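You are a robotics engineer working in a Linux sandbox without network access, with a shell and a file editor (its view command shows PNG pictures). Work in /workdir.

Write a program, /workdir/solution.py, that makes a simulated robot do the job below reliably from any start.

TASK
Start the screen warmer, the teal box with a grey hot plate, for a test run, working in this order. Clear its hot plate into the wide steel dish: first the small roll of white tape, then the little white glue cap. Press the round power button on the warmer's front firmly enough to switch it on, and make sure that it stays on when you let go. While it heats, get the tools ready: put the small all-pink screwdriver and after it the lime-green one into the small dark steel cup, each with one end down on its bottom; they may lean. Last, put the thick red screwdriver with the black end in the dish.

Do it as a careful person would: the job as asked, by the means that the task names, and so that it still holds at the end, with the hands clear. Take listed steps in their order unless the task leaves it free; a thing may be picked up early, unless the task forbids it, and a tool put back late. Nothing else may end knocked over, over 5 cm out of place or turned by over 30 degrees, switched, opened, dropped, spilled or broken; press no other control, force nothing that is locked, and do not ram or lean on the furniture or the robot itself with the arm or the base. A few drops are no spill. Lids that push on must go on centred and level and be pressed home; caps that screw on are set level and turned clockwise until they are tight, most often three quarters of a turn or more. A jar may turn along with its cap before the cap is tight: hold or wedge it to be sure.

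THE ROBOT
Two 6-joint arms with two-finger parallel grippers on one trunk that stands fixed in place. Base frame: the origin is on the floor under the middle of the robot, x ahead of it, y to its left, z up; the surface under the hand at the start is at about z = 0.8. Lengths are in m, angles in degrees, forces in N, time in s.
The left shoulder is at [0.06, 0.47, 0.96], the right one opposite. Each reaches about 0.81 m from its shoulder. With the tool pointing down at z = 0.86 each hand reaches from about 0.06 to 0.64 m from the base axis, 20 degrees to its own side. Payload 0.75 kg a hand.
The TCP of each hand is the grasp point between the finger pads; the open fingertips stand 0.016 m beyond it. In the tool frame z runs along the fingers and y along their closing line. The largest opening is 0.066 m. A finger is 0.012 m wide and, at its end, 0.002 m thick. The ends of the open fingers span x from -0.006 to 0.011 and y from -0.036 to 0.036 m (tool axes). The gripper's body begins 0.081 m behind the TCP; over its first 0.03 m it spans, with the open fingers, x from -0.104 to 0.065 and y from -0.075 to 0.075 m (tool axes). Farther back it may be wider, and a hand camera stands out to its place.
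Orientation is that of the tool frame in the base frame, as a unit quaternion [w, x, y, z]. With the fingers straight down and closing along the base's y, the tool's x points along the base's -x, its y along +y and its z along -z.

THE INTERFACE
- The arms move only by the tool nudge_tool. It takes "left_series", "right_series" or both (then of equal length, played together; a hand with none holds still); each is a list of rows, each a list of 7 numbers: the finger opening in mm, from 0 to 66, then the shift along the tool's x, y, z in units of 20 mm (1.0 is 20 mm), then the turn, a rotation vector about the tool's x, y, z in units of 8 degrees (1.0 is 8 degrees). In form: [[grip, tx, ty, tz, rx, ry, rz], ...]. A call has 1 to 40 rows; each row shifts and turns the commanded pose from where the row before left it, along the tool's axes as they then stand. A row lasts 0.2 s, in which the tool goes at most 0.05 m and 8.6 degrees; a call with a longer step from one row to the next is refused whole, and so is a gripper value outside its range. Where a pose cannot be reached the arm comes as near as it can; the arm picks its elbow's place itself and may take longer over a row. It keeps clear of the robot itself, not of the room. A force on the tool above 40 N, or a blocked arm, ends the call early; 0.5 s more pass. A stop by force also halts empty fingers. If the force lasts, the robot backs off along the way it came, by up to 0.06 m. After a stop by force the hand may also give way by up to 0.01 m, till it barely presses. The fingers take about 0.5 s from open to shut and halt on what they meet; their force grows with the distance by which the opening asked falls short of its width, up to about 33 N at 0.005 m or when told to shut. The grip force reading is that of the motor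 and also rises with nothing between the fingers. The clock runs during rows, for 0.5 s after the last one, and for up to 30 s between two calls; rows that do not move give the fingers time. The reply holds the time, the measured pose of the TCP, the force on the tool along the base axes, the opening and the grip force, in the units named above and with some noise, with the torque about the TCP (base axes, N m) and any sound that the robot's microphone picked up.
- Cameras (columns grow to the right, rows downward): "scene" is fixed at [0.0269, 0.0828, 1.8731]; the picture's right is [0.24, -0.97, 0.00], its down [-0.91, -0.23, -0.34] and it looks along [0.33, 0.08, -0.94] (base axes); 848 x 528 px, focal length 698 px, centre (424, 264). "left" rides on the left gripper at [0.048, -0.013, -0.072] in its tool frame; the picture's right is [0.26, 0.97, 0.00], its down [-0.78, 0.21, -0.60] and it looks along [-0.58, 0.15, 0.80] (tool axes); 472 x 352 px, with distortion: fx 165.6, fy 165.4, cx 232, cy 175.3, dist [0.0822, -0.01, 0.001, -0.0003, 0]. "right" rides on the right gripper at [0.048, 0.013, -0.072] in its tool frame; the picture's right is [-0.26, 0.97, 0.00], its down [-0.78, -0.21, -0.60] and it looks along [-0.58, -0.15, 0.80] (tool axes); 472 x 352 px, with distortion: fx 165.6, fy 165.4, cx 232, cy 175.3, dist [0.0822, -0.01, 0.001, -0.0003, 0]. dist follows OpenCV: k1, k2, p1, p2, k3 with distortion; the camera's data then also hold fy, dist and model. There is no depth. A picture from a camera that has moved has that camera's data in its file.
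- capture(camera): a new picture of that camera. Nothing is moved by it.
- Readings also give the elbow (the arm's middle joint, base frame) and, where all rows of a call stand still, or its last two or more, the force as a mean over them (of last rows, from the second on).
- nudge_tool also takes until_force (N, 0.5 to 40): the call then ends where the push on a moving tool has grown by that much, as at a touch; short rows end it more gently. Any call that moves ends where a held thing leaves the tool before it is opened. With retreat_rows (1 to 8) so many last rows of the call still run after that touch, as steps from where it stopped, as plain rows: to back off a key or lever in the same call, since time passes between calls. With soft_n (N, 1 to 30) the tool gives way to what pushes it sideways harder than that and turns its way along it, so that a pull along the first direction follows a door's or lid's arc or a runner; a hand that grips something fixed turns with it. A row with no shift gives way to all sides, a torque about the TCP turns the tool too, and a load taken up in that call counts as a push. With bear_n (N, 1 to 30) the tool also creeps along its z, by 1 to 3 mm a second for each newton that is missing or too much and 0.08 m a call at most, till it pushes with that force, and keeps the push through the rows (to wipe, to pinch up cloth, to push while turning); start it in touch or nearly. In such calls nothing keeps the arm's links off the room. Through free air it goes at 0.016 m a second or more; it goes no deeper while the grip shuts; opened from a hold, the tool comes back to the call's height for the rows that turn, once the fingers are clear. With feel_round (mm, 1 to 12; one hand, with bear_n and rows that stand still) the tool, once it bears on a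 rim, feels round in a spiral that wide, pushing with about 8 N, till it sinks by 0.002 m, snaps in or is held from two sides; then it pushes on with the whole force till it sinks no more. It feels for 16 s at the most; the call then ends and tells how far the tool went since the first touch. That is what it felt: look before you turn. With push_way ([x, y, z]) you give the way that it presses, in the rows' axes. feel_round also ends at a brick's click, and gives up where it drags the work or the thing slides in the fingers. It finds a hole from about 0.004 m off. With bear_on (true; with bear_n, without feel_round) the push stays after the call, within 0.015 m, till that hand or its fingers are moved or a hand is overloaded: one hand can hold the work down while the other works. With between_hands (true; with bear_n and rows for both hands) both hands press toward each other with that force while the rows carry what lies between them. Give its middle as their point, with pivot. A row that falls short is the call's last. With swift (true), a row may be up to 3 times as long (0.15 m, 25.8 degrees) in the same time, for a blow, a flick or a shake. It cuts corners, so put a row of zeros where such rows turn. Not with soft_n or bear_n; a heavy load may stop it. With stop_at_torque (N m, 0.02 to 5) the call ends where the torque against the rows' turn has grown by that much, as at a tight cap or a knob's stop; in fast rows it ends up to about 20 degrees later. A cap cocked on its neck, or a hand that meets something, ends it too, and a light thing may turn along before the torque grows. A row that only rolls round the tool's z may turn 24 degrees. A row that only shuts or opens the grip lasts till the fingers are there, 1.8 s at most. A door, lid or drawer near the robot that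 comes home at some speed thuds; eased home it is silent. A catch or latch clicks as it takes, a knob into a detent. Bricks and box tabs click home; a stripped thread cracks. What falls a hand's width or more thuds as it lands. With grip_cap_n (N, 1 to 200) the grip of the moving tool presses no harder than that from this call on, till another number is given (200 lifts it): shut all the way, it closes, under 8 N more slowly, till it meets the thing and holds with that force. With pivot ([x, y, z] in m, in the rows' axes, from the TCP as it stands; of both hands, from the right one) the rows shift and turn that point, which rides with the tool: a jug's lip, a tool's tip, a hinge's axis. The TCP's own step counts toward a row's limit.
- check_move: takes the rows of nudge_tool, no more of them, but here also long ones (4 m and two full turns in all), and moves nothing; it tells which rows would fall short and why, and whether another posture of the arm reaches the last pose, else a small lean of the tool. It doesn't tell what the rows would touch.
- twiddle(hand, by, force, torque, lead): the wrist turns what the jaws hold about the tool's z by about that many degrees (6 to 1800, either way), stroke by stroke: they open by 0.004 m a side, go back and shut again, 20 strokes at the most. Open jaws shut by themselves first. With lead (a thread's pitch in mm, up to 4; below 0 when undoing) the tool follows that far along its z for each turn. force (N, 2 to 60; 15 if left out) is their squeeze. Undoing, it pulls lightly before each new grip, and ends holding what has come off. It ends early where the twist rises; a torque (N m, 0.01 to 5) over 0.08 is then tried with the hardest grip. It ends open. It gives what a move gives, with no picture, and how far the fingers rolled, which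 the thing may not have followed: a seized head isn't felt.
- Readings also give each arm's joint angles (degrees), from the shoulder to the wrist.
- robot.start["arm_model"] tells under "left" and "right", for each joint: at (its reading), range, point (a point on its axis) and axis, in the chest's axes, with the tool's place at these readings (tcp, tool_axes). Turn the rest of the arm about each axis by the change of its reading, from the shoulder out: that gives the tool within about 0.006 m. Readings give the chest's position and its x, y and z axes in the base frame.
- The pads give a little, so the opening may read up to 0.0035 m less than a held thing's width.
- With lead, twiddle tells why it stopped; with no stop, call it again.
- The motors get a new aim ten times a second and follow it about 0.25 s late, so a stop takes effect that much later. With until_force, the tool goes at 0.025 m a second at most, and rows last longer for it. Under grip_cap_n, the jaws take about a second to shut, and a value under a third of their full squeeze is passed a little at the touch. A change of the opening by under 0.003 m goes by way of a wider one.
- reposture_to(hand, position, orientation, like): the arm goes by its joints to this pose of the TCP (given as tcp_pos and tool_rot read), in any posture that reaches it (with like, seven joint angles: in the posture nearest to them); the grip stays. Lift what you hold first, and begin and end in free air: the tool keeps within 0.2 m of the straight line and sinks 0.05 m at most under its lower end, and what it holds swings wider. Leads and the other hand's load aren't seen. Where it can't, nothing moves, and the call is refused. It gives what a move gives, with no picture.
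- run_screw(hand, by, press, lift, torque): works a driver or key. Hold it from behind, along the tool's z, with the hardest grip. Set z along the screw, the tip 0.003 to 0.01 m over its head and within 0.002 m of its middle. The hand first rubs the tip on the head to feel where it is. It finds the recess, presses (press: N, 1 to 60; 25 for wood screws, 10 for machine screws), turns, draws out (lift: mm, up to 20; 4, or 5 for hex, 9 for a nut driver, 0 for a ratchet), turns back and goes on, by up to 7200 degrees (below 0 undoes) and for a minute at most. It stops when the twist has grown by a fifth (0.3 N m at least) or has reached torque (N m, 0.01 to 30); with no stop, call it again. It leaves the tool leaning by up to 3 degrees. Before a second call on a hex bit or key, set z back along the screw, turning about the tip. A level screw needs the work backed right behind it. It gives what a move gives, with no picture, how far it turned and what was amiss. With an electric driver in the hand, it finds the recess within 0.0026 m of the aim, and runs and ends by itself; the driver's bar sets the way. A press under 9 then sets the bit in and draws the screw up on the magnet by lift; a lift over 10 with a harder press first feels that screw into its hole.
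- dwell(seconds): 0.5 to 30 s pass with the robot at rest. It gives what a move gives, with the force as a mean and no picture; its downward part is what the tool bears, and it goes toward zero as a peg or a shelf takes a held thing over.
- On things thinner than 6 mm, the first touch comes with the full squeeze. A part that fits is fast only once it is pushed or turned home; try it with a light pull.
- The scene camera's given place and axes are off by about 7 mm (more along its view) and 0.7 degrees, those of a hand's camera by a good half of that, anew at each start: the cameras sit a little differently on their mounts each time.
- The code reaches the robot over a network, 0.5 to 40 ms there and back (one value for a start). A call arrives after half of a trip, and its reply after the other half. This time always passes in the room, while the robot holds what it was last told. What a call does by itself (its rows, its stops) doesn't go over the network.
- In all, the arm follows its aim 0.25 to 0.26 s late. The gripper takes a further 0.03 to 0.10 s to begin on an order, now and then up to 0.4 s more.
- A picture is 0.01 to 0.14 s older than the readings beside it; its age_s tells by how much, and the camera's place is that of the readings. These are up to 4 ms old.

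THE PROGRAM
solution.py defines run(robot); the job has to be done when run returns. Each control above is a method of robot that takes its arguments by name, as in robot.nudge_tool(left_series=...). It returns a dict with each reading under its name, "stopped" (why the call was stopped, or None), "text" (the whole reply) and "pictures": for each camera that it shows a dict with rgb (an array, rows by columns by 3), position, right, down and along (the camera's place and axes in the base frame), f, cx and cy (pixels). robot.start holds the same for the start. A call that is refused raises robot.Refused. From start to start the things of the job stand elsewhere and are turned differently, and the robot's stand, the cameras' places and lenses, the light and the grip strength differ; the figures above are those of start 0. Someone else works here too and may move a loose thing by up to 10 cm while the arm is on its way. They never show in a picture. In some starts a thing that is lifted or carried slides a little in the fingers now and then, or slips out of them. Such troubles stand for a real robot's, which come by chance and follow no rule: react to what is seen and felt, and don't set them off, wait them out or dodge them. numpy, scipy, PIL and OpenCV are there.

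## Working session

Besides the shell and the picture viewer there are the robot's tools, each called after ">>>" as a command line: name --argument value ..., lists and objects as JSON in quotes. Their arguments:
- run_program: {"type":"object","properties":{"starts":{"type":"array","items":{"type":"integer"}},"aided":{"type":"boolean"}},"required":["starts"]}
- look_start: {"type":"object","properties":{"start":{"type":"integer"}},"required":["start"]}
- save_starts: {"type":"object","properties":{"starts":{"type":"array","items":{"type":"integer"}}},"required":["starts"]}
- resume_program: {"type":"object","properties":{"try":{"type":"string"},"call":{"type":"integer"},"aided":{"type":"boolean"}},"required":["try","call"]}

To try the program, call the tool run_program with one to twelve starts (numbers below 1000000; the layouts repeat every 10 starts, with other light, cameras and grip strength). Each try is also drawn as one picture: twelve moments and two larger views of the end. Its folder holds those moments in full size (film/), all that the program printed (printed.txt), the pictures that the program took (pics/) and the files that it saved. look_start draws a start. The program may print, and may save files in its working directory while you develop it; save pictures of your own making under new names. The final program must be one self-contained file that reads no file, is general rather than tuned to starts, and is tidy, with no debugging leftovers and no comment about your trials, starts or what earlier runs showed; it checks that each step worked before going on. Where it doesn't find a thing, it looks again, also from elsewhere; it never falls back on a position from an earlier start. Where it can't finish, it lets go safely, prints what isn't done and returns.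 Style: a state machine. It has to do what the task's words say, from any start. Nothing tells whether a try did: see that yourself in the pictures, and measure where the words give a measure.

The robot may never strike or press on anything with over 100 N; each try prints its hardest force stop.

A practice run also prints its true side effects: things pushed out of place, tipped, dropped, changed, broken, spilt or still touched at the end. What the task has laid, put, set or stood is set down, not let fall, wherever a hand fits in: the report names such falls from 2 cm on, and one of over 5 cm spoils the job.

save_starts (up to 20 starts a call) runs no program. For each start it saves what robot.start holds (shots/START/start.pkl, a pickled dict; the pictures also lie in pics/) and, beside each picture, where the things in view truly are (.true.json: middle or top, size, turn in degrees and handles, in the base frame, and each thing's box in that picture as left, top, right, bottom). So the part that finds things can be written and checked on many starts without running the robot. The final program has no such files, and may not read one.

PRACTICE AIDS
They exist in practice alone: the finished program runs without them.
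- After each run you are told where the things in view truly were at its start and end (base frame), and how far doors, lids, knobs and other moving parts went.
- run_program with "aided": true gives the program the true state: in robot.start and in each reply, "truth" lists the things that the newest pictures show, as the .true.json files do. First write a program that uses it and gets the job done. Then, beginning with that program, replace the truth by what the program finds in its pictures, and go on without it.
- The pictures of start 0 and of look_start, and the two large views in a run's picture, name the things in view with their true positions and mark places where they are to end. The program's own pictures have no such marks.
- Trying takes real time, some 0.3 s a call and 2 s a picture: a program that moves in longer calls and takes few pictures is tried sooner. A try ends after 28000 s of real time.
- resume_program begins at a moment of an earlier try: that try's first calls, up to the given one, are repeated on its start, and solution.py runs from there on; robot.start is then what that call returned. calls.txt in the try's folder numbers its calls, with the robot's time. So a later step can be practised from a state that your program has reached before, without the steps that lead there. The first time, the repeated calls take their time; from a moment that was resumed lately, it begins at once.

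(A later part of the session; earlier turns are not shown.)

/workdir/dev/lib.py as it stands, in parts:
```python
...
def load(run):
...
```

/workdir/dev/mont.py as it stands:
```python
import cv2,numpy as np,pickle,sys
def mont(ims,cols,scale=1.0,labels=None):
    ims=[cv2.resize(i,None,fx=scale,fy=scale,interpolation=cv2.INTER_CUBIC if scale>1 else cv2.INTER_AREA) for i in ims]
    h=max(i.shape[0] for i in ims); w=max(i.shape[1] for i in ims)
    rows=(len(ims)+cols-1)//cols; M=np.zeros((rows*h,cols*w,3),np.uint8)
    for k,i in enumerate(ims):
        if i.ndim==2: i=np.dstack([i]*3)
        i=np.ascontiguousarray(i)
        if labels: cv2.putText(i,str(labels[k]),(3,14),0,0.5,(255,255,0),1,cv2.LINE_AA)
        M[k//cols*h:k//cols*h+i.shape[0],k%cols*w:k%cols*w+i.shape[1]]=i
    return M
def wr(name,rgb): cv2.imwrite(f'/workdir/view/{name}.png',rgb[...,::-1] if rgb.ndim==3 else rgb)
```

>>> run_program --starts '[458,463,472,481,490]'

```text
start 458: the program ran to its end; ended at 668 s after 289 calls; force stops 0; side effects: none; picture: runs/033_start458/film.png
truly, at the start (base frame, m): tape roll middle [0.425, 0.58, 0.891], turned -90.0 degrees; steel parts dish middle [0.595, -0.019, 0.821], turned -90.0 degrees; glue cap middle [0.355, 0.58, 0.895], turned -90.0 degrees; screen warmer key middle [0.313, 0.57, 0.837], slid to -0.0 (shut 0.0, open 0.002); pink screwdriver middle [0.498, -0.232, 0.806], turned 83.0 degrees; steel rinse cup middle [0.383, 0.126, 0.826], turned -5.0 degrees; green screwdriver middle [0.383, 0.239, 0.807], turned -144.0 degrees; red screwdriver middle [0.499, 0.164, 0.808], turned -104.0 degrees; bottle cap middle [0.36, -0.494, 0.98], turned -152.0 degrees; alcohol bottle middle [0.36, -0.494, 0.893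], turned -152.0 degrees; microfibre cloth middle [0.438, -0.424, 0.805], its own corners [[0.376, -0.418, 0.803], [0.391, -0.463, 0.804], [0.496, -0.44, 0.806], [0.473, -0.374, 0.803]], 44% lying open; black wrapper middle [0.437, -0.499, 0.8], its own corners [[0.399, -0.48, 0.8], [0.409, -0.534, 0.8], [0.476, -0.518, 0.8], [0.465, -0.465, 0.801]], 100% lying open; camera module middle [0.475, -0.449, 0.806], turned -115.0 degrees; broad tweezer leg middle [0.362, -0.365, 0.81], turned to -0.0 degrees (shut 0.0, open 4.0); old battery middle [0.49, -0.432, 0.802], turned -124.0 degrees; broad tweezers middle [0.36, -0.367, 0.806], turned -125.0 degrees
truly, at the end (base frame, m): tape roll middle [0.576, -0.016, 0.821], turned 112.0 degrees; steel parts dish middle [0.595, -0.019, 0.821], turned -90.0 degrees; glue cap middle [0.6, 0.007, 0.825], turned -24.0 degrees; screen warmer key middle [0.313, 0.57, 0.837], slid to -0.0 (shut 0.0, open 0.002); pink screwdriver middle [0.394, 0.135, 0.843], turned 28.0 degrees; steel rinse cup middle [0.383, 0.126, 0.826], turned -5.0 degrees; green screwdriver middle [0.371, 0.117, 0.846], turned -115.0 degrees; red screwdriver middle [0.603, -0.044, 0.835], turned 149.0 degrees; screen warmer middle [0.39, 0.65, 0.842], turned -90.0 degrees; alcohol bottle middle [0.36, -0.494, 0.893], turned -152.0 degrees; main board middle [0.35, -0.83, 0.801], turned -78.0 degrees; screen warmer cord middle [0.366, 0.913, 0.81]; red lead middle [0.476, -0.598, 0.805]; pliers middle [0.35, -0.958, 0.808], turned -10.0 degrees
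truly, parts that move: screen warmer key slides from 0 (shut) to 2 (open) mm: -0 at the start, -0 to 1.5 on the way, -0 at the end; broad tweezer leg turns from 0 (shut) to 4 (open) degrees: -0 at the start, -0 to -0 on the way, -0 at the end; green swivel cap turns from 0 (shut) to 360 (open) degrees: 0 at the start, 0 to 1.8 on the way, 1.8 at the end; gold swivel cap turns from 0 (shut) to 360 (open) degrees: 0.1 at the start, 0.1 to 0.1 on the way, 0.1 at the end; red swivel cap turns from 0 (shut) to 360 (open) degrees: -0 at the start, -0.8 to 3.2 on the way, 3.2 at the end; fine tweezer leg turns from 0 (shut) to 6 (open) degrees: -0 at the start, -0 to -0 on the way, -0 at the end; pink swivel cap turns from 0 (shut) to 360 (open) degrees: -0 at the start, -0.1 to -0 on the way, -0.1 at the end; battery starter key slides from 0 (shut) to 2 (open) mm: -0 at the start, -0 to -0 on the way, -0 at the end
The job is done.

start 463: the program ran to its end; ended at 662 s after 295 calls; force stops 0; side effects: none; picture: runs/033_start463/film.png
truly, at the start (base frame, m): tape roll middle [0.425, 0.58, 0.891], turned -90.0 degrees; steel parts dish middle [0.595, -0.019, 0.821], turned -90.0 degrees; glue cap middle [0.355, 0.58, 0.895], turned -90.0 degrees; screen warmer key middle [0.313, 0.57, 0.837], slid to -0.0 (shut 0.0, open 0.002); pink screwdriver middle [0.498, -0.232, 0.806], turned 83.0 degrees; steel rinse cup middle [0.374, 0.125, 0.826], turned 124.0 degrees; green screwdriver middle [0.383, 0.239, 0.807], turned -144.0 degrees; red screwdriver middle [0.499, 0.164, 0.808], turned -104.0 degrees; bottle cap middle [0.36, -0.494, 0.98], turned -152.0 degrees; alcohol bottle middle [0.36, -0.494, 0.893], turned -152.0 degrees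; microfibre cloth middle [0.438, -0.424, 0.805], its own corners [[0.376, -0.418, 0.803], [0.391, -0.463, 0.804], [0.496, -0.44, 0.806], [0.473, -0.374, 0.803]], 44% lying open; black wrapper middle [0.437, -0.499, 0.8], its own corners [[0.399, -0.48, 0.8], [0.409, -0.534, 0.8], [0.476, -0.518, 0.8], [0.465, -0.465, 0.801]], 100% lying open; camera module middle [0.475, -0.449, 0.806], turned -115.0 degrees; broad tweezer leg middle [0.362, -0.365, 0.81], turned to -0.0 degrees (shut 0.0, open 4.0); old battery middle [0.49, -0.432, 0.802], turned -124.0 degrees; broad tweezers middle [0.36, -0.367, 0.806], turned -125.0 degrees
truly, at the end (base frame, m): tape roll middle [0.577, -0.017, 0.821], turned 117.0 degrees; steel parts dish middle [0.594, -0.018, 0.821], turned -91.0 degrees; glue cap middle [0.576, 0.013, 0.825], turned 43.0 degrees; screen warmer key middle [0.313, 0.57, 0.837], slid to -0.0 (shut 0.0, open 0.002); pink screwdriver middle [0.385, 0.134, 0.843], turned 33.0 degrees; steel rinse cup middle [0.374, 0.125, 0.826], turned 124.0 degrees; green screwdriver middle [0.363, 0.114, 0.846], turned -121.0 degrees; red screwdriver middle [0.611, -0.041, 0.835], turned -176.0 degrees; screen warmer middle [0.39, 0.65, 0.842], turned -90.0 degrees; main board middle [0.35, -0.83, 0.801], turned -78.0 degrees; screen warmer cord middle [0.366, 0.913, 0.81]; red lead middle [0.476, -0.598, 0.805]; black wrapper middle [0.437, -0.499, 0.8], its own corners [[0.399, -0.48, 0.8], [0.409, -0.534, 0.8], [0.476, -0.518, 0.8], [0.465, -0.465, 0.801]], 100% lying open; pliers middle [0.35, -0.958, 0.808], turned -10.0 degrees
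truly, parts that move: screen warmer key slides from 0 (shut) to 2 (open) mm: -0 at the start, -0 to 1.5 on the way, -0 at the end; broad tweezer leg turns from 0 (shut) to 4 (open) degrees: -0 at the start, -0 to -0 on the way, -0 at the end; gold swivel cap turns from 0 (shut) to 360 (open) degrees: 0.1 at the start, 0.1 to 0.1 on the way, 0.1 at the end; green swivel cap turns from 0 (shut) to 360 (open) degrees: 0 at the start, 0 to 3.1 on the way, 3.1 at the end; fine tweezer leg turns from 0 (shut) to 6 (open) degrees: -0 at the start, -0 to -0 on the way, -0 at the end; pink swivel cap turns from 0 (shut) to 360 (open) degrees: -0 at the start, -2.2 to -0 on the way, -2.2 at the end; battery starter key slides from 0 (shut) to 2 (open) mm: -0 at the start, -0 to -0 on the way, -0 at the end; uv glue lamp key slides from 0 (shut) to 2 (open) mm: -0 at the start, -0 to -0 on the way, -0 at the end
The job is done.

start 472: the program ran to its end; ended at 659 s after 290 calls; force stops 0; side effects: none; picture: runs/033_start472/film.png
truly, at the start (base frame, m): tape roll middle [0.425, 0.58, 0.891], turned -90.0 degrees; steel parts dish middle [0.595, -0.019, 0.821], turned -90.0 degrees; glue cap middle [0.355, 0.58, 0.895], turned -90.0 degrees; screen warmer key middle [0.313, 0.57, 0.837], slid to -0.0 (shut 0.0, open 0.002); pink screwdriver middle [0.498, -0.232, 0.806], turned 83.0 degrees; steel rinse cup middle [0.414, 0.087, 0.826], turned -110.0 degrees; green screwdriver middle [0.383, 0.239, 0.807], turned -144.0 degrees; red screwdriver middle [0.499, 0.163, 0.808], turned -104.0 degrees; screen film middle [0.344, -0.078, 0.811], turned -172.0 degrees; opened phone middle [0.344, -0.075, 0.807], turned 8.0 degrees; speaker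 mesh middle [0.323, -0.188, 0.803], turned -142.0 degrees; silicone repair mat middle [0.378, -0.163, 0.802], turned -90.0 degrees; green swivel cap middle [0.336, 0.204, 0.81], turned to 0.0 degrees (shut 0.0, open 360.0); phone back cover middle [0.48, -0.077, 0.808], turned 94.0 degrees; red swivel cap middle [0.43, 0.18, 0.809], turned to -0.0 degrees (shut 0.0, open 360.0); sim tray middle [0.471, -0.164, 0.803], turned -100.0 degrees
truly, at the end (base frame, m): tape roll middle [0.598, 0.01, 0.821], turned 116.0 degrees; steel parts dish middle [0.593, -0.018, 0.821], turned -88.0 degrees; glue cap middle [0.562, -0.023, 0.825], turned -28.0 degrees; screen warmer key middle [0.314, 0.57, 0.837], slid to -0.0 (shut 0.0, open 0.002); pink screwdriver middle [0.424, 0.096, 0.843], turned 69.0 degrees; steel rinse cup middle [0.414, 0.087, 0.826], turned -110.0 degrees; green screwdriver middle [0.402, 0.077, 0.846], turned -124.0 degrees; red screwdriver middle [0.589, -0.048, 0.836], turned 125.0 degrees; bottle cap middle [0.36, -0.494, 0.98], turned -152.0 degrees; screen warmer middle [0.391, 0.65, 0.842], turned -90.0 degrees; alcohol bottle middle [0.36, -0.494, 0.893], turned -152.0 degrees; main board middle [0.35, -0.83, 0.801], turned -78.0 degrees; screen warmer cord middle [0.366, 0.913, 0.81]; pliers middle [0.349, -0.958, 0.808], turned -10.0 degrees; red lead middle [0.476, -0.598, 0.805]; black wrapper middle [0.437, -0.499, 0.8], its own corners [[0.398, -0.48, 0.8], [0.409, -0.534, 0.8], [0.476, -0.518, 0.8], [0.465, -0.465, 0.801]], 100% lying open
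truly, parts that move: screen warmer key slides from 0 (shut) to 2 (open) mm: -0 at the start, -0 to 1.5 on the way, -0 at the end; green swivel cap turns from 0 (shut) to 360 (open) degrees: 0 at the start, 0 to 3.6 on the way, 3.6 at the end; red swivel cap turns from 0 (shut) to 360 (open) degrees: -0 at the start, -0 to 9.6 on the way, 9.6 at the end; gold swivel cap turns from 0 (shut) to 360 (open) degrees: 0.1 at the start, 0.1 to 0.1 on the way, 0.1 at the end; broad tweezer leg turns from 0 (shut) to 4 (open) degrees: -0 at the start, -0 to -0 on the way, -0 at the end; fine tweezer leg turns from 0 (shut) to 6 (open) degrees: -0 at the start, -0 to -0 on the way, -0 at the end; pink swivel cap turns from 0 (shut) to 360 (open) degrees: -0 at the start, -0 to 1.2 on the way, 1.1 at the end; battery starter key slides from 0 (shut) to 2 (open) mm: -0 at the start, -0 to -0 on the way, -0 at the end
The job is done.

start 481: the program ran to its end; ended at 668 s after 291 calls; force stops 0; side effects: none; picture: runs/033_start481/film.png
truly, at the start (base frame, m): tape roll middle [0.425, 0.58, 0.891], turned -90.0 degrees; steel parts dish middle [0.595, -0.019, 0.821], turned -90.0 degrees; glue cap middle [0.355, 0.58, 0.895], turned -90.0 degrees; screen warmer key middle [0.313, 0.57, 0.837], slid to -0.0 (shut 0.0, open 0.002); pink screwdriver middle [0.498, -0.232, 0.806], turned 83.0 degrees; steel rinse cup middle [0.426, 0.064, 0.826], turned 59.0 degrees; green screwdriver middle [0.383, 0.239, 0.807], turned -144.0 degrees; red screwdriver middle [0.499, 0.163, 0.808], turned -104.0 degrees; screen film middle [0.344, -0.078, 0.811], turned -172.0 degrees; opened phone middle [0.344, -0.075, 0.807], turned 8.0 degrees; green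 swivel cap middle [0.336, 0.204, 0.81], turned to 0.0 degrees (shut 0.0, open 360.0); speaker mesh middle [0.323, -0.188, 0.803], turned -142.0 degrees; silicone repair mat middle [0.378, -0.163, 0.802], turned -90.0 degrees; phone back cover middle [0.48, -0.077, 0.808], turned 94.0 degrees; red swivel cap middle [0.43, 0.18, 0.809], turned to -0.0 degrees (shut 0.0, open 360.0); gold screwdriver middle [0.431, 0.33, 0.806], turned 11.0 degrees
truly, at the end (base frame, m): tape roll middle [0.566, -0.025, 0.821], turned -40.0 degrees; steel parts dish middle [0.594, -0.017, 0.821], turned -89.0 degrees; glue cap middle [0.599, 0.008, 0.825], turned -90.0 degrees; screen warmer key middle [0.313, 0.57, 0.837], slid to -0.0 (shut 0.0, open 0.002); pink screwdriver middle [0.434, 0.076, 0.842], turned 70.0 degrees; steel rinse cup middle [0.426, 0.064, 0.826], turned 59.0 degrees; green screwdriver middle [0.417, 0.052, 0.846], turned -99.0 degrees; red screwdriver middle [0.604, -0.046, 0.836], turned 142.0 degrees; screen warmer middle [0.39, 0.65, 0.842], turned -90.0 degrees; alcohol bottle middle [0.36, -0.494, 0.893], turned -152.0 degrees; main board middle [0.35, -0.83, 0.801], turned -78.0 degrees; screen warmer cord middle [0.366, 0.912, 0.81]; red lead middle [0.476, -0.598, 0.805]; pliers middle [0.349, -0.958, 0.808], turned -10.0 degrees; black wrapper middle [0.437, -0.499, 0.8], its own corners [[0.398, -0.48, 0.8], [0.409, -0.534, 0.8], [0.476, -0.518, 0.8], [0.465, -0.465, 0.801]], 100% lying open
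truly, parts that move: screen warmer key slides from 0 (shut) to 2 (open) mm: -0 at the start, -0 to 1.5 on the way, -0 at the end; green swivel cap turns from 0 (shut) to 360 (open) degrees: 0 at the start, 0 to 0.6 on the way, 0.4 at the end; red swivel cap turns from 0 (shut) to 360 (open) degrees: -0 at the start, -0 to 5.7 on the way, 5.7 at the end; gold swivel cap turns from 0 (shut) to 360 (open) degrees: 0.1 at the start, 0.1 to 0.1 on the way, 0.1 at the end; broad tweezer leg turns from 0 (shut) to 4 (open) degrees: -0 at the start, -0 to -0 on the way, -0 at the end; fine tweezer leg turns from 0 (shut) to 6 (open) degrees: -0 at the start, -0 to -0 on the way, -0 at the end; pink swivel cap turns from 0 (shut) to 360 (open) degrees: -0 at the start, -0.4 to -0 on the way, -0.2 at the end; battery starter key slides from 0 (shut) to 2 (open) mm: -0 at the start, -0 to -0 on the way, -0 at the end
The job is done.

start 490: the program ran to its end; ended at 680 s after 306 calls; force stops 0; side effects: none; picture: runs/033_start490/film.png
truly, at the start (base frame, m): tape roll middle [0.425, 0.58, 0.891], turned -90.0 degrees; steel parts dish middle [0.595, -0.019, 0.821], turned -90.0 degrees; glue cap middle [0.355, 0.58, 0.895], turned -90.0 degrees; screen warmer key middle [0.313, 0.57, 0.837], slid to -0.0 (shut 0.0, open 0.002); pink screwdriver middle [0.498, -0.232, 0.806], turned 83.0 degrees; steel rinse cup middle [0.31, 0.096, 0.826], turned -158.0 degrees; green screwdriver middle [0.383, 0.239, 0.807], turned -144.0 degrees; red screwdriver middle [0.499, 0.164, 0.808], turned -104.0 degrees; bottle cap middle [0.36, -0.494, 0.98], turned -152.0 degrees; alcohol bottle middle [0.36, -0.494, 0.893], turned -152.0 degrees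; microfibre cloth middle [0.438, -0.424, 0.805], its own corners [[0.376, -0.418, 0.803], [0.391, -0.463, 0.804], [0.496, -0.44, 0.806], [0.473, -0.374, 0.803]], 44% lying open; black wrapper middle [0.437, -0.499, 0.8], its own corners [[0.399, -0.48, 0.8], [0.409, -0.534, 0.8], [0.476, -0.518, 0.8], [0.465, -0.465, 0.801]], 100% lying open; camera module middle [0.475, -0.449, 0.806], turned -115.0 degrees; broad tweezer leg middle [0.362, -0.365, 0.81], turned to -0.0 degrees (shut 0.0, open 4.0); old battery middle [0.49, -0.432, 0.802], turned -124.0 degrees; broad tweezers middle [0.36, -0.367, 0.806], turned -125.0 degrees
truly, at the end (base frame, m): tape roll middle [0.577, -0.016, 0.821], turned 116.0 degrees; steel parts dish middle [0.595, -0.019, 0.821], turned -90.0 degrees; screen warmer key middle [0.313, 0.57, 0.837], slid to -0.0 (shut 0.0, open 0.002); pink screwdriver middle [0.309, 0.109, 0.843], turned 75.0 degrees; steel rinse cup middle [0.309, 0.094, 0.826], turned -154.0 degrees; green screwdriver middle [0.308, 0.08, 0.845], turned -143.0 degrees; red screwdriver middle [0.613, -0.042, 0.835], turned 170.0 degrees; screen warmer middle [0.39, 0.65, 0.842], turned -90.0 degrees; alcohol bottle middle [0.36, -0.494, 0.893], turned -152.0 degrees; main board middle [0.35, -0.83, 0.801], turned -78.0 degrees; screen warmer cord middle [0.366, 0.913, 0.81]; red lead middle [0.476, -0.598, 0.805]; pliers middle [0.35, -0.958, 0.808], turned -10.0 degrees; black wrapper middle [0.437, -0.499, 0.8], its own corners [[0.399, -0.48, 0.8], [0.409, -0.534, 0.8], [0.476, -0.518, 0.8], [0.465, -0.465, 0.801]], 100% lying open
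truly, parts that move: screen warmer key slides from 0 (shut) to 2 (open) mm: -0 at the start, -0 to 1.5 on the way, -0 at the end; broad tweezer leg turns from 0 (shut) to 4 (open) degrees: -0 at the start, -0 to -0 on the way, -0 at the end; gold swivel cap turns from 0 (shut) to 360 (open) degrees: 0.1 at the start, 0.1 to 0.1 on the way, 0.1 at the end; green swivel cap turns from 0 (shut) to 360 (open) degrees: 0 at the start, 0 to 1 on the way, 1 at the end; red swivel cap turns from 0 (shut) to 360 (open) degrees: -0 at the start, -0 to 9.5 on the way, 9.5 at the end; fine tweezer leg turns from 0 (shut) to 6 (open) degrees: -0 at the start, -0 to -0 on the way, -0 at the end; pink swivel cap turns from 0 (shut) to 360 (open) degrees: -0 at the start, -0 to 0.4 on the way, 0.4 at the end; battery starter key slides from 0 (shut) to 2 (open) mm: -0 at the start, -0 to -0 on the way, -0 at the end
The job is done.
```

```bash
cd /workdir && python3 dev/endpics.py 033
```

```text
(no output)
```

View /workdir/view/a.png

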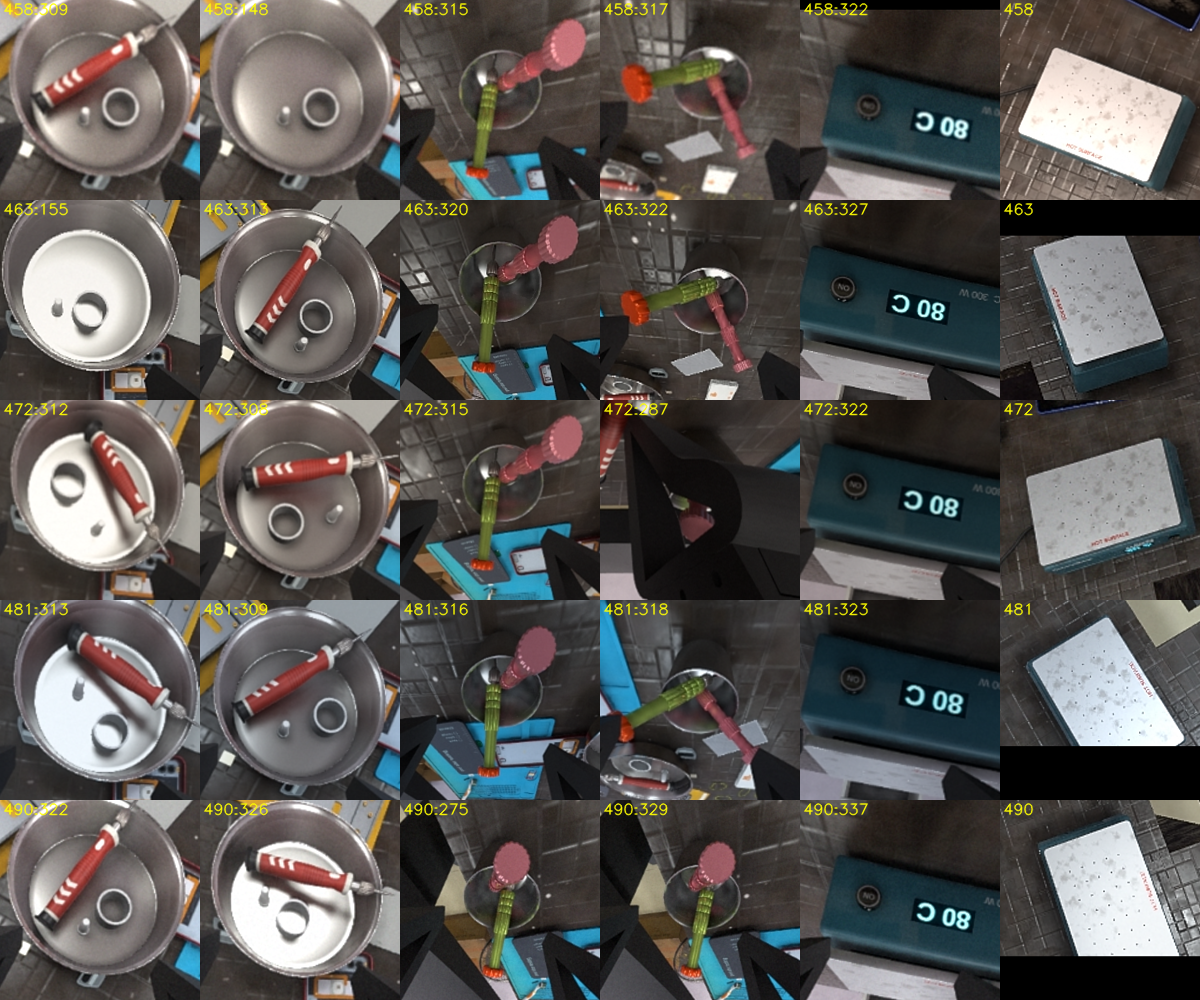

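>>> run_program --starts '[504,515,526,537,549]'

```text
start 504: the program ran to its end; ended at 701 s after 308 calls; force stops 0; side effects: none; picture: runs/034_start504/film.png
truly, at the start (base frame, m): tape roll middle [0.425, 0.58, 0.891], turned -90.0 degrees; steel parts dish middle [0.595, -0.019, 0.821], turned -90.0 degrees; glue cap middle [0.355, 0.58, 0.895], turned -90.0 degrees; screen warmer key middle [0.313, 0.57, 0.837], slid to -0.0 (shut 0.0, open 0.002); pink screwdriver middle [0.498, -0.232, 0.806], turned 83.0 degrees; steel rinse cup middle [0.439, 0.067, 0.826], turned 26.0 degrees; green screwdriver middle [0.383, 0.239, 0.807], turned -144.0 degrees; red screwdriver middle [0.499, 0.164, 0.808], turned -104.0 degrees; bottle cap middle [0.36, -0.494, 0.98], turned -152.0 degrees; alcohol bottle middle [0.36, -0.494, 0.893], turned -152.0 degrees; microfibre cloth middle [0.438, -0.424, 0.805], its own corners [[0.376, -0.418, 0.803], [0.391, -0.463, 0.804], [0.496, -0.44, 0.806], [0.473, -0.374, 0.803]], 44% lying open; black wrapper middle [0.437, -0.499, 0.8], its own corners [[0.399, -0.48, 0.8], [0.409, -0.534, 0.8], [0.476, -0.518, 0.8], [0.465, -0.465, 0.801]], 100% lying open; camera module middle [0.475, -0.449, 0.806], turned -115.0 degrees; broad tweezer leg middle [0.362, -0.365, 0.81], turned to -0.0 degrees (shut 0.0, open 4.0); old battery middle [0.49, -0.432, 0.802], turned -124.0 degrees; broad tweezers middle [0.36, -0.367, 0.806], turned -125.0 degrees
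truly, at the end (base frame, m): tape roll middle [0.561, -0.034, 0.821], turned 141.0 degrees; steel parts dish middle [0.594, -0.016, 0.821], turned -89.0 degrees; screen warmer key middle [0.313, 0.57, 0.837], slid to -0.0 (shut 0.0, open 0.002); pink screwdriver middle [0.441, 0.081, 0.842], turned 45.0 degrees; steel rinse cup middle [0.439, 0.067, 0.826], turned 26.0 degrees; green screwdriver middle [0.44, 0.053, 0.845], turned -90.0 degrees; red screwdriver middle [0.61, -0.028, 0.835], turned -124.0 degrees; bottle cap middle [0.36, -0.494, 0.98], turned -152.0 degrees; screen warmer middle [0.39, 0.65, 0.842], turned -90.0 degrees; alcohol bottle middle [0.36, -0.494, 0.893], turned -152.0 degrees; main board middle [0.35, -0.83, 0.801], turned -78.0 degrees; screen warmer cord middle [0.366, 0.913, 0.81]; red lead middle [0.476, -0.598, 0.805]; pliers middle [0.35, -0.958, 0.808], turned -10.0 degrees; black wrapper middle [0.437, -0.499, 0.8], its own corners [[0.399, -0.48, 0.8], [0.409, -0.534, 0.8], [0.476, -0.518, 0.8], [0.465, -0.465, 0.801]], 100% lying open
truly, parts that move: screen warmer key slides from 0 (shut) to 2 (open) mm: -0 at the start, -0 to 1.5 on the way, -0 at the end; broad tweezer leg turns from 0 (shut) to 4 (open) degrees: -0 at the start, -0 to -0 on the way, -0 at the end; green swivel cap turns from 0 (shut) to 360 (open) degrees: 0 at the start, 0 to 1.3 on the way, 1.3 at the end; gold swivel cap turns from 0 (shut) to 360 (open) degrees: 0.1 at the start, 0.1 to 0.1 on the way, 0.1 at the end; red swivel cap turns from 0 (shut) to 360 (open) degrees: -0 at the start, -0.4 to 2.9 on the way, 2.9 at the end; fine tweezer leg turns from 0 (shut) to 6 (open) degrees: -0 at the start, -0 to -0 on the way, -0 at the end; pink swivel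 cap turns from 0 (shut) to 360 (open) degrees: -0 at the start, -3 to -0 on the way, -3 at the end; battery starter key slides from 0 (shut) to 2 (open) mm: -0 at the start, -0 to -0 on the way, -0 at the end
The job is done.

start 515: the program ran to its end; ended at 656 s after 307 calls; force stops 0; side effects: none; picture: runs/034_start515/film.png
truly, at the start (base frame, m): tape roll middle [0.425, 0.58, 0.891], turned -90.0 degrees; steel parts dish middle [0.595, -0.019, 0.821], turned -90.0 degrees; glue cap middle [0.355, 0.58, 0.895], turned -90.0 degrees; screen warmer key middle [0.313, 0.57, 0.837], slid to -0.0 (shut 0.0, open 0.002); pink screwdriver middle [0.498, -0.232, 0.806], turned 83.0 degrees; steel rinse cup middle [0.336, 0.101, 0.826], turned -19.0 degrees; green screwdriver middle [0.383, 0.239, 0.807], turned -144.0 degrees; red screwdriver middle [0.499, 0.164, 0.808], turned -104.0 degrees; bottle cap middle [0.36, -0.494, 0.98], turned -152.0 degrees; alcohol bottle middle [0.36, -0.494, 0.893], turned -152.0 degrees; microfibre cloth middle [0.438, -0.424, 0.805], its own corners [[0.376, -0.418, 0.803], [0.391, -0.463, 0.804], [0.496, -0.44, 0.806], [0.473, -0.374, 0.803]], 44% lying open; black wrapper middle [0.437, -0.499, 0.8], its own corners [[0.399, -0.48, 0.8], [0.409, -0.534, 0.8], [0.476, -0.518, 0.8], [0.465, -0.465, 0.801]], 100% lying open; camera module middle [0.475, -0.449, 0.806], turned -115.0 degrees; broad tweezer leg middle [0.362, -0.365, 0.81], turned to -0.0 degrees (shut 0.0, open 4.0); old battery middle [0.49, -0.432, 0.802], turned -124.0 degrees; broad tweezers middle [0.36, -0.367, 0.806], turned -125.0 degrees
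truly, at the end (base frame, m): tape roll middle [0.575, -0.014, 0.821], turned 116.0 degrees; steel parts dish middle [0.594, -0.018, 0.821], turned -89.0 degrees; glue cap middle [0.6, 0.011, 0.825], turned 13.0 degrees; screen warmer key middle [0.313, 0.57, 0.837], slid to -0.0 (shut 0.0, open 0.002); pink screwdriver middle [0.347, 0.111, 0.842], turned 26.0 degrees; steel rinse cup middle [0.336, 0.101, 0.826], turned -19.0 degrees; green screwdriver middle [0.328, 0.09, 0.845], turned -112.0 degrees; red screwdriver middle [0.601, -0.049, 0.836], turned 90.0 degrees; bottle cap middle [0.36, -0.494, 0.98], turned -152.0 degrees; screen warmer middle [0.39, 0.65, 0.842], turned -90.0 degrees; alcohol bottle middle [0.36, -0.494, 0.893], turned -152.0 degrees; main board middle [0.35, -0.83, 0.801], turned -78.0 degrees; screen warmer cord middle [0.366, 0.913, 0.81]; red lead middle [0.476, -0.598, 0.805]; pliers middle [0.35, -0.958, 0.808], turned -10.0 degrees; black wrapper middle [0.437, -0.499, 0.8], its own corners [[0.399, -0.48, 0.8], [0.409, -0.534, 0.8], [0.476, -0.518, 0.8], [0.465, -0.465, 0.801]], 100% lying open
truly, parts that move: screen warmer key slides from 0 (shut) to 2 (open) mm: -0 at the start, -0 to 1.5 on the way, -0 at the end; broad tweezer leg turns from 0 (shut) to 4 (open) degrees: -0 at the start, -0 to -0 on the way, -0 at the end; gold swivel cap turns from 0 (shut) to 360 (open) degrees: 0.1 at the start, 0.1 to 0.1 on the way, 0.1 at the end; green swivel cap turns from 0 (shut) to 360 (open) degrees: 0 at the start, -2 to 0 on the way, -1.9 at the end; fine tweezer leg turns from 0 (shut) to 6 (open) degrees: -0 at the start, -0 to -0 on the way, -0 at the end; pink swivel cap turns from 0 (shut) to 360 (open) degrees: -0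 at the start, -0.5 to -0 on the way, -0.5 at the end; battery starter key slides from 0 (shut) to 2 (open) mm: -0 at the start, -0 to -0 on the way, -0 at the end; uv glue lamp key slides from 0 (shut) to 2 (open) mm: -0 at the start, -0 to -0 on the way, -0 at the end
The job is done.

start 526: the program ran to its end; ended at 686 s after 313 calls; force stops 0; side effects: none; picture: runs/034_start526/film.png
truly, at the start (base frame, m): tape roll middle [0.425, 0.58, 0.891], turned -90.0 degrees; steel parts dish middle [0.595, -0.019, 0.821], turned -90.0 degrees; glue cap middle [0.355, 0.58, 0.895], turned -90.0 degrees; screen warmer key middle [0.313, 0.57, 0.837], slid to -0.0 (shut 0.0, open 0.002); pink screwdriver middle [0.498, -0.232, 0.806], turned 83.0 degrees; steel rinse cup middle [0.336, 0.089, 0.826], turned -140.0 degrees; green screwdriver middle [0.383, 0.239, 0.807], turned -144.0 degrees; red screwdriver middle [0.499, 0.164, 0.808], turned -104.0 degrees; bottle cap middle [0.36, -0.494, 0.98], turned -152.0 degrees; alcohol bottle middle [0.36, -0.494, 0.893], turned -152.0 degrees; microfibre cloth middle [0.438, -0.424, 0.805], its own corners [[0.376, -0.418, 0.803], [0.391, -0.463, 0.804], [0.496, -0.44, 0.806], [0.473, -0.374, 0.803]], 44% lying open; black wrapper middle [0.437, -0.499, 0.8], its own corners [[0.399, -0.48, 0.8], [0.409, -0.534, 0.8], [0.476, -0.518, 0.8], [0.465, -0.465, 0.801]], 100% lying open; camera module middle [0.475, -0.449, 0.806], turned -115.0 degrees; broad tweezer leg middle [0.362, -0.365, 0.81], turned to -0.0 degrees (shut 0.0, open 4.0); old battery middle [0.49, -0.432, 0.802], turned -124.0 degrees; broad tweezers middle [0.36, -0.367, 0.806], turned -125.0 degrees
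truly, at the end (base frame, m): tape roll middle [0.577, -0.015, 0.821], turned 107.0 degrees; steel parts dish middle [0.595, -0.018, 0.821], turned -89.0 degrees; glue cap middle [0.58, 0.014, 0.825], turned -32.0 degrees; screen warmer key middle [0.314, 0.57, 0.837], slid to -0.0 (shut 0.0, open 0.002); pink screwdriver middle [0.343, 0.101, 0.842], turned 78.0 degrees; steel rinse cup middle [0.336, 0.089, 0.826], turned -139.0 degrees; green screwdriver middle [0.329, 0.075, 0.846], turned -101.0 degrees; red screwdriver middle [0.616, -0.031, 0.835], turned -156.0 degrees; screen warmer middle [0.39, 0.65, 0.842], turned -90.0 degrees; alcohol bottle middle [0.36, -0.494, 0.893], turned -152.0 degrees; main board middle [0.35, -0.83, 0.801], turned -78.0 degrees; screen warmer cord middle [0.366, 0.913, 0.81]; red lead middle [0.476, -0.598, 0.805]; black wrapper middle [0.437, -0.499, 0.8], its own corners [[0.399, -0.48, 0.8], [0.409, -0.534, 0.8], [0.476, -0.518, 0.8], [0.465, -0.465, 0.801]], 100% lying open; pliers middle [0.35, -0.958, 0.808], turned -10.0 degrees
truly, parts that move: screen warmer key slides from 0 (shut) to 2 (open) mm: -0 at the start, -0 to 1.5 on the way, -0 at the end; broad tweezer leg turns from 0 (shut) to 4 (open) degrees: -0 at the start, -0 to -0 on the way, -0 at the end; gold swivel cap turns from 0 (shut) to 360 (open) degrees: 0.1 at the start, 0.1 to 0.1 on the way, 0.1 at the end; green swivel cap turns from 0 (shut) to 360 (open) degrees: 0 at the start, 0 to 0 on the way, 0 at the end; red swivel cap turns from 0 (shut) to 360 (open) degrees: -0 at the start, -2.3 to -0 on the way, -1.5 at the end; fine tweezer leg turns from 0 (shut) to 6 (open) degrees: -0 at the start, -0 to -0 on the way, -0 at the end; pink swivel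 cap turns from 0 (shut) to 360 (open) degrees: -0 at the start, -0 to 1.7 on the way, 1.7 at the end; battery starter key slides from 0 (shut) to 2 (open) mm: -0 at the start, -0 to -0 on the way, -0 at the end
The job is done.

start 537: the program ran to its end; ended at 696 s after 304 calls; force stops 0; side effects: none; picture: runs/034_start537/film.png
truly, at the start (base frame, m): tape roll middle [0.425, 0.58, 0.891], turned -90.0 degrees; steel parts dish middle [0.595, -0.019, 0.821], turned -90.0 degrees; glue cap middle [0.355, 0.58, 0.895], turned -90.0 degrees; screen warmer key middle [0.313, 0.57, 0.837], slid to -0.0 (shut 0.0, open 0.002); pink screwdriver middle [0.498, -0.232, 0.806], turned 83.0 degrees; steel rinse cup middle [0.439, 0.065, 0.826], turned -120.0 degrees; green screwdriver middle [0.383, 0.239, 0.807], turned -144.0 degrees; red screwdriver middle [0.499, 0.164, 0.808], turned -104.0 degrees; screen film middle [0.344, -0.078, 0.811], turned -172.0 degrees; opened phone middle [0.344, -0.075, 0.807], turned 8.0 degrees; green swivel cap middle [0.335, 0.204, 0.81], turned to 0.0 degrees (shut 0.0, open 360.0); speaker mesh middle [0.323, -0.188, 0.803], turned -142.0 degrees; silicone repair mat middle [0.378, -0.163, 0.802], turned -90.0 degrees; phone back cover middle [0.48, -0.077, 0.808], turned 94.0 degrees; red swivel cap middle [0.43, 0.18, 0.809], turned to -0.0 degrees (shut 0.0, open 360.0); screen warmer middle [0.39, 0.65, 0.842], turned -90.0 degrees
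truly, at the end (base frame, m): tape roll middle [0.589, 0.004, 0.821], turned -64.0 degrees; steel parts dish middle [0.594, -0.019, 0.821], turned -90.0 degrees; glue cap middle [0.562, -0.019, 0.825], turned -61.0 degrees; screen warmer key middle [0.313, 0.57, 0.837], slid to -0.0 (shut 0.0, open 0.002); pink screwdriver middle [0.442, 0.079, 0.843], turned 52.0 degrees; steel rinse cup middle [0.439, 0.065, 0.826], turned -119.0 degrees; green screwdriver middle [0.435, 0.051, 0.845], turned -106.0 degrees; red screwdriver middle [0.613, -0.022, 0.835], turned -58.0 degrees; screen warmer middle [0.39, 0.65, 0.842], turned -90.0 degrees; main board middle [0.35, -0.83, 0.801], turned -78.0 degrees; screen warmer cord middle [0.366, 0.913, 0.81]; pliers middle [0.35, -0.958, 0.808], turned -10.0 degrees; red lead middle [0.476, -0.598, 0.805]; black wrapper middle [0.437, -0.499, 0.8], its own corners [[0.399, -0.48, 0.8], [0.409, -0.534, 0.8], [0.476, -0.518, 0.8], [0.465, -0.465, 0.801]], 100% lying open
truly, parts that move: screen warmer key slides from 0 (shut) to 2 (open) mm: -0 at the start, -0 to 1.5 on the way, -0 at the end; green swivel cap turns from 0 (shut) to 360 (open) degrees: 0 at the start, 0 to 0.6 on the way, 0.6 at the end; red swivel cap turns from 0 (shut) to 360 (open) degrees: -0 at the start, -4.2 to -0 on the way, -4.2 at the end; gold swivel cap turns from 0 (shut) to 360 (open) degrees: 0.1 at the start, 0.1 to 0.1 on the way, 0.1 at the end; broad tweezer leg turns from 0 (shut) to 4 (open) degrees: -0 at the start, -0 to -0 on the way, -0 at the end; fine tweezer leg turns from 0 (shut) to 6 (open) degrees: -0 at the start, -0 to -0 on the way, -0 at the end; pink swivel cap turns from 0 (shut) to 360 (open) degrees: -0 at the start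, -1.9 to -0 on the way, -1.9 at the end; battery starter key slides from 0 (shut) to 2 (open) mm: -0 at the start, -0 to -0 on the way, -0 at the end
The job is done.

start 549: the program ran to its end; ended at 679 s after 297 calls; force stops 1, the hardest at 40 N; side effects: none; picture: runs/034_start549/film.png
truly, at the start (base frame, m): tape roll middle [0.425, 0.58, 0.891], turned -90.0 degrees; steel parts dish middle [0.595, -0.019, 0.821], turned -90.0 degrees; glue cap middle [0.355, 0.58, 0.895], turned -90.0 degrees; screen warmer key middle [0.313, 0.57, 0.837], slid to -0.0 (shut 0.0, open 0.002); pink screwdriver middle [0.498, -0.232, 0.806], turned 83.0 degrees; steel rinse cup middle [0.354, 0.124, 0.826], turned -140.0 degrees; green screwdriver middle [0.383, 0.239, 0.807], turned -144.0 degrees; red screwdriver middle [0.499, 0.163, 0.808], turned -104.0 degrees; screen film middle [0.344, -0.078, 0.811], turned -172.0 degrees; opened phone middle [0.344, -0.075, 0.807], turned 8.0 degrees; green swivel cap middle [0.336, 0.204, 0.81], turned to 0.0 degrees (shut 0.0, open 360.0); speaker mesh middle [0.323, -0.188, 0.803], turned -142.0 degrees; silicone repair mat middle [0.378, -0.163, 0.802], turned -90.0 degrees; red swivel cap middle [0.43, 0.18, 0.809], turned to -0.0 degrees (shut 0.0, open 360.0); phone back cover middle [0.48, -0.077, 0.808], turned 94.0 degrees; screen warmer cord middle [0.366, 0.912, 0.81]
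truly, at the end (base frame, m): tape roll middle [0.569, -0.02, 0.821], turned -43.0 degrees; steel parts dish middle [0.593, -0.018, 0.821], turned -91.0 degrees; glue cap middle [0.594, 0.014, 0.825], turned -44.0 degrees; screen warmer key middle [0.314, 0.57, 0.837], slid to -0.0 (shut 0.0, open 0.002); pink screwdriver middle [0.366, 0.132, 0.843], turned 55.0 degrees; steel rinse cup middle [0.354, 0.124, 0.826], turned -140.0 degrees; green screwdriver middle [0.345, 0.113, 0.845], turned -127.0 degrees; red screwdriver middle [0.603, -0.045, 0.835], turned 141.0 degrees; screen warmer middle [0.39, 0.65, 0.842], turned -90.0 degrees; alcohol bottle middle [0.36, -0.494, 0.893], turned -152.0 degrees; main board middle [0.35, -0.83, 0.801], turned -78.0 degrees; screen warmer cord middle [0.366, 0.912, 0.81]; red lead middle [0.476, -0.598, 0.805]; black wrapper middle [0.437, -0.499, 0.8], its own corners [[0.398, -0.48, 0.8], [0.409, -0.534, 0.8], [0.476, -0.518, 0.8], [0.465, -0.465, 0.801]], 100% lying open; pliers middle [0.349, -0.958, 0.808], turned -10.0 degrees
truly, parts that move: screen warmer key slides from 0 (shut) to 2 (open) mm: -0 at the start, -0 to 1.5 on the way, -0 at the end; green swivel cap turns from 0 (shut) to 360 (open) degrees: 0 at the start, -1.5 to 0 on the way, -1.4 at the end; red swivel cap turns from 0 (shut) to 360 (open) degrees: -0 at the start, -4.6 to 1.1 on the way, 1.1 at the end; top counter drawer slides from 0 (shut) to 300 (open) mm: 0 at the start, 0 to 0 on the way, 0 at the end; battery starter key slides from 0 (shut) to 2 (open) mm: -0 at the start, -0 to -0 on the way, -0 at the end; broad tweezer leg turns from 0 (shut) to 4 (open) degrees: -0 at the start, -0 to -0 on the way, -0 at the end; fine tweezer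 leg turns from 0 (shut) to 6 (open) degrees: -0 at the start, -0 to -0 on the way, -0 at the end; pink swivel cap turns from 0 (shut) to 360 (open) degrees: -0 at the start, -0 to 2.8 on the way, 2.6 at the end
Setback while trying to put the tape roll in the dish: the right arm stopped in row 4 (right hand): the force on the tool passed its limit at 40 N (the readings are from after the stop); the commanded pose is now the measured one
The job is done.
```

```bash
cd /workdir && python3 dev/endpics.py 034; head -40 runs/034_start549/calls.txt | awk '{printf "%s:%s:%s ",$1,$2,substr($4,1,3)}'; echo; ls runs/034_start549/pics | grep png | head -24 | tr '\n' ' '; ls runs/034_start549/film
```

```text
1:1.3:nud 2:2.8:dwe 3:3.7:nud 4:4.9:nud 5:6.0:nud 6:8.3:nud 7:15.5:nud 8:18.9:nud 9:18.9:cap 10:22.1:nud 11:22.1:cap 12:25.2:nud 13:25.3:cap 14:28.8:nud 15:28.9:cap 16:34.6:nud 17:34.7:cap 18:38.0:nud 19:38.0:cap 20:45.2:nud 21:45.2:cap 22:48.6:nud 23:48.6:cap 24:52.0:nud 25:52.0:cap 26:58.6:nud 27:61.5:nud 28:61.5:cap 29:64.7:nud 30:64.7:cap 31:68.3:nud 32:68.3:cap 33:74.1:nud 34:74.1:cap 35:77.5:nud 36:77.5:cap 37:84.7:nud 38:84.7:cap 39:88.1:nud 40:88.1:cap 
000_left.png 000_right.png 000_scene.png 011_scene.png 013_right.png 016_right.png 018_right.png 021_right.png 023_right.png 026_right.png 028_right.png 031_right.png 035_left.png 038_left.png 040_left.png 043_left.png 045_left.png 048_left.png 050_left.png 053_left.png 056_left.png 058_left.png 060_left.png 063_left.png 00_0s.png
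01_45s.png
02_91s.png
03_163s.png
04_224s.png
05_279s.png
06_366s.png
07_454s.png
08_559s.png
09_569s.png
10_637s.png
11_679s.png
```

View /workdir/view/a.png

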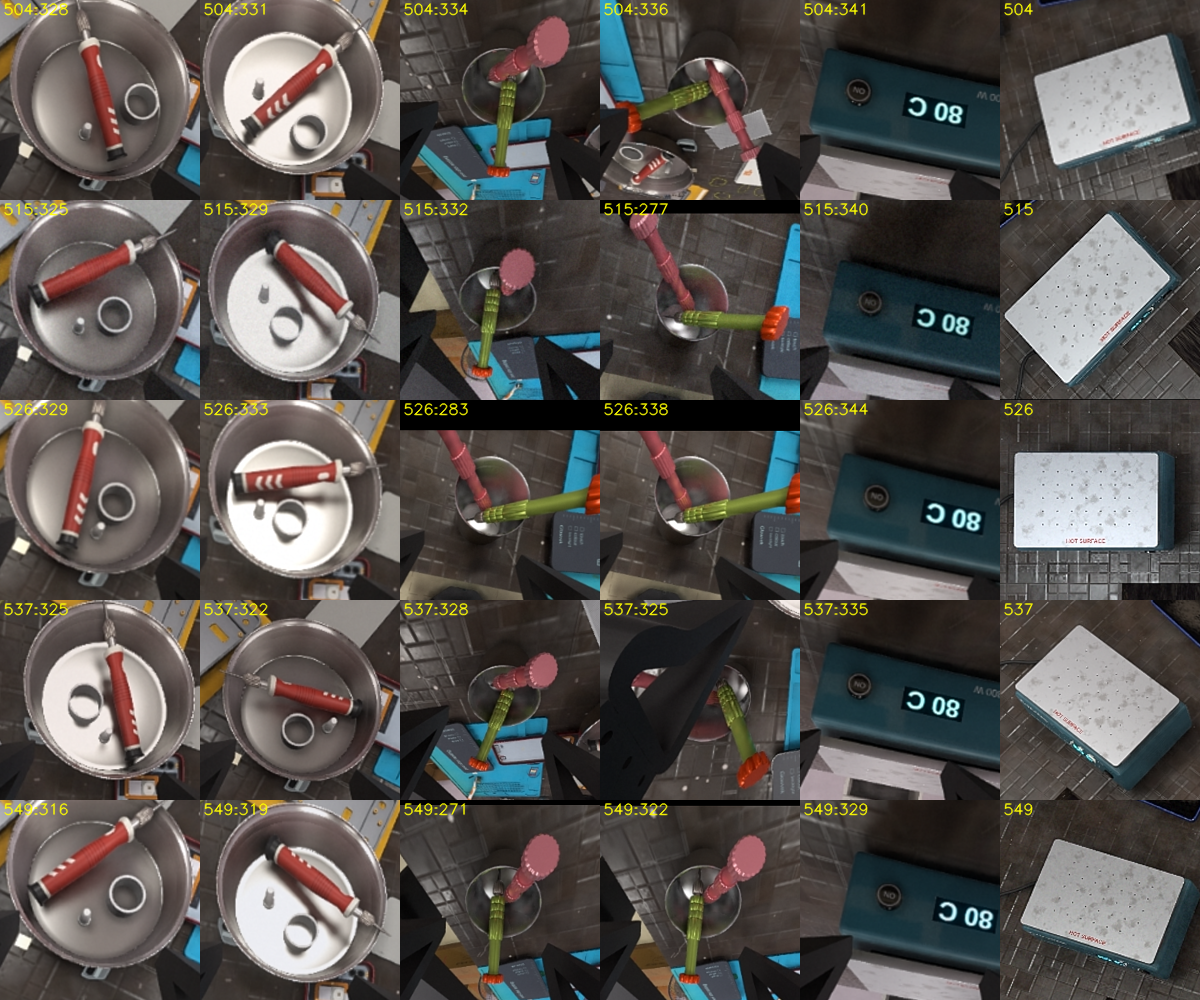

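>>> save_starts --starts '[549]'

```text
shots/549: start.pkl, pics/000_scene.true.json, pics/000_right.true.json, pics/000_left.true.json
```

```bash
cd /workdir && python3 - <<'EOF'
import pickle,sys,cv2,numpy as np
sys.path.insert(0,'dev')
from mont import mont,wr
s=pickle.load(open('shots/549/start.pkl','rb'))
print({k:s[k] for k in s if k.startswith('right')})
R='runs/034_start549/'
ims=[cv2.resize(cv2.imread(R+n)[...,::-1],(560,380),interpolation=cv2.INTER_AREA) for n in ('film/00_0s.png','pics/000_right.png')]
wr('a',mont(ims,2,1,['start','right camera']))
EOF
cmp solution.py dev/final_032.py.txt && echo "solution.py is the tested file"; grep -nE "dbg|_STASH|open\(|pickle|truth|TODO" solution.py; grep -n "print(" solution.py
```

```text
{'right_tcp_pos': [0.289, 0.0075, 1.0365], 'right_tool_rot': [-0.004, -0.001, 1.0, -0.006], 'right_force': [1.5, 3.2, 1.3], 'right_wrist_torque': [-0.09, 0.03, -0.01], 'right_opening': 0.066, 'right_grip_force': 0.1, 'right_joint angles': [64.3, 43.5, 0.0, 27.2, 0.2, 110.2, 64.2], 'right_elbow': [0.1681, -0.2451, 1.1369]}
solution.py is the tested file
2191:                print(f"Setback while trying to {self.errand.words}: {trouble}")
2195:        print(f"Not done: {undone}." if undone else "The job is done.")
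```

View /workdir/view/a.png

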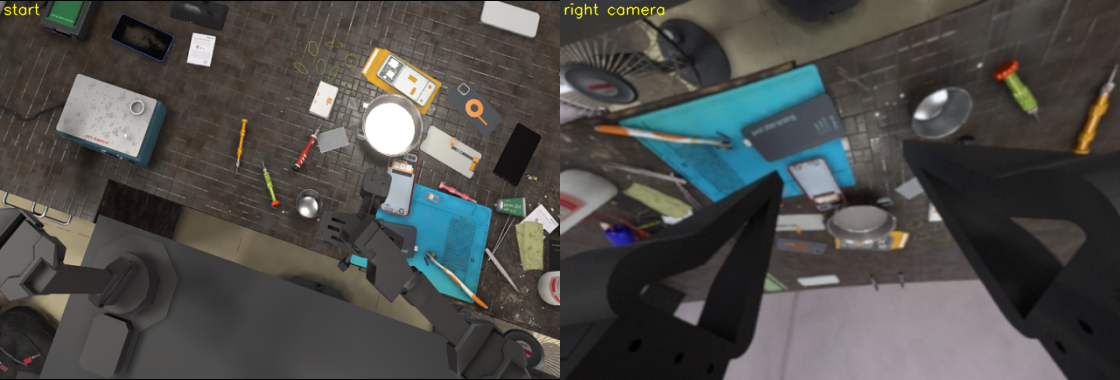

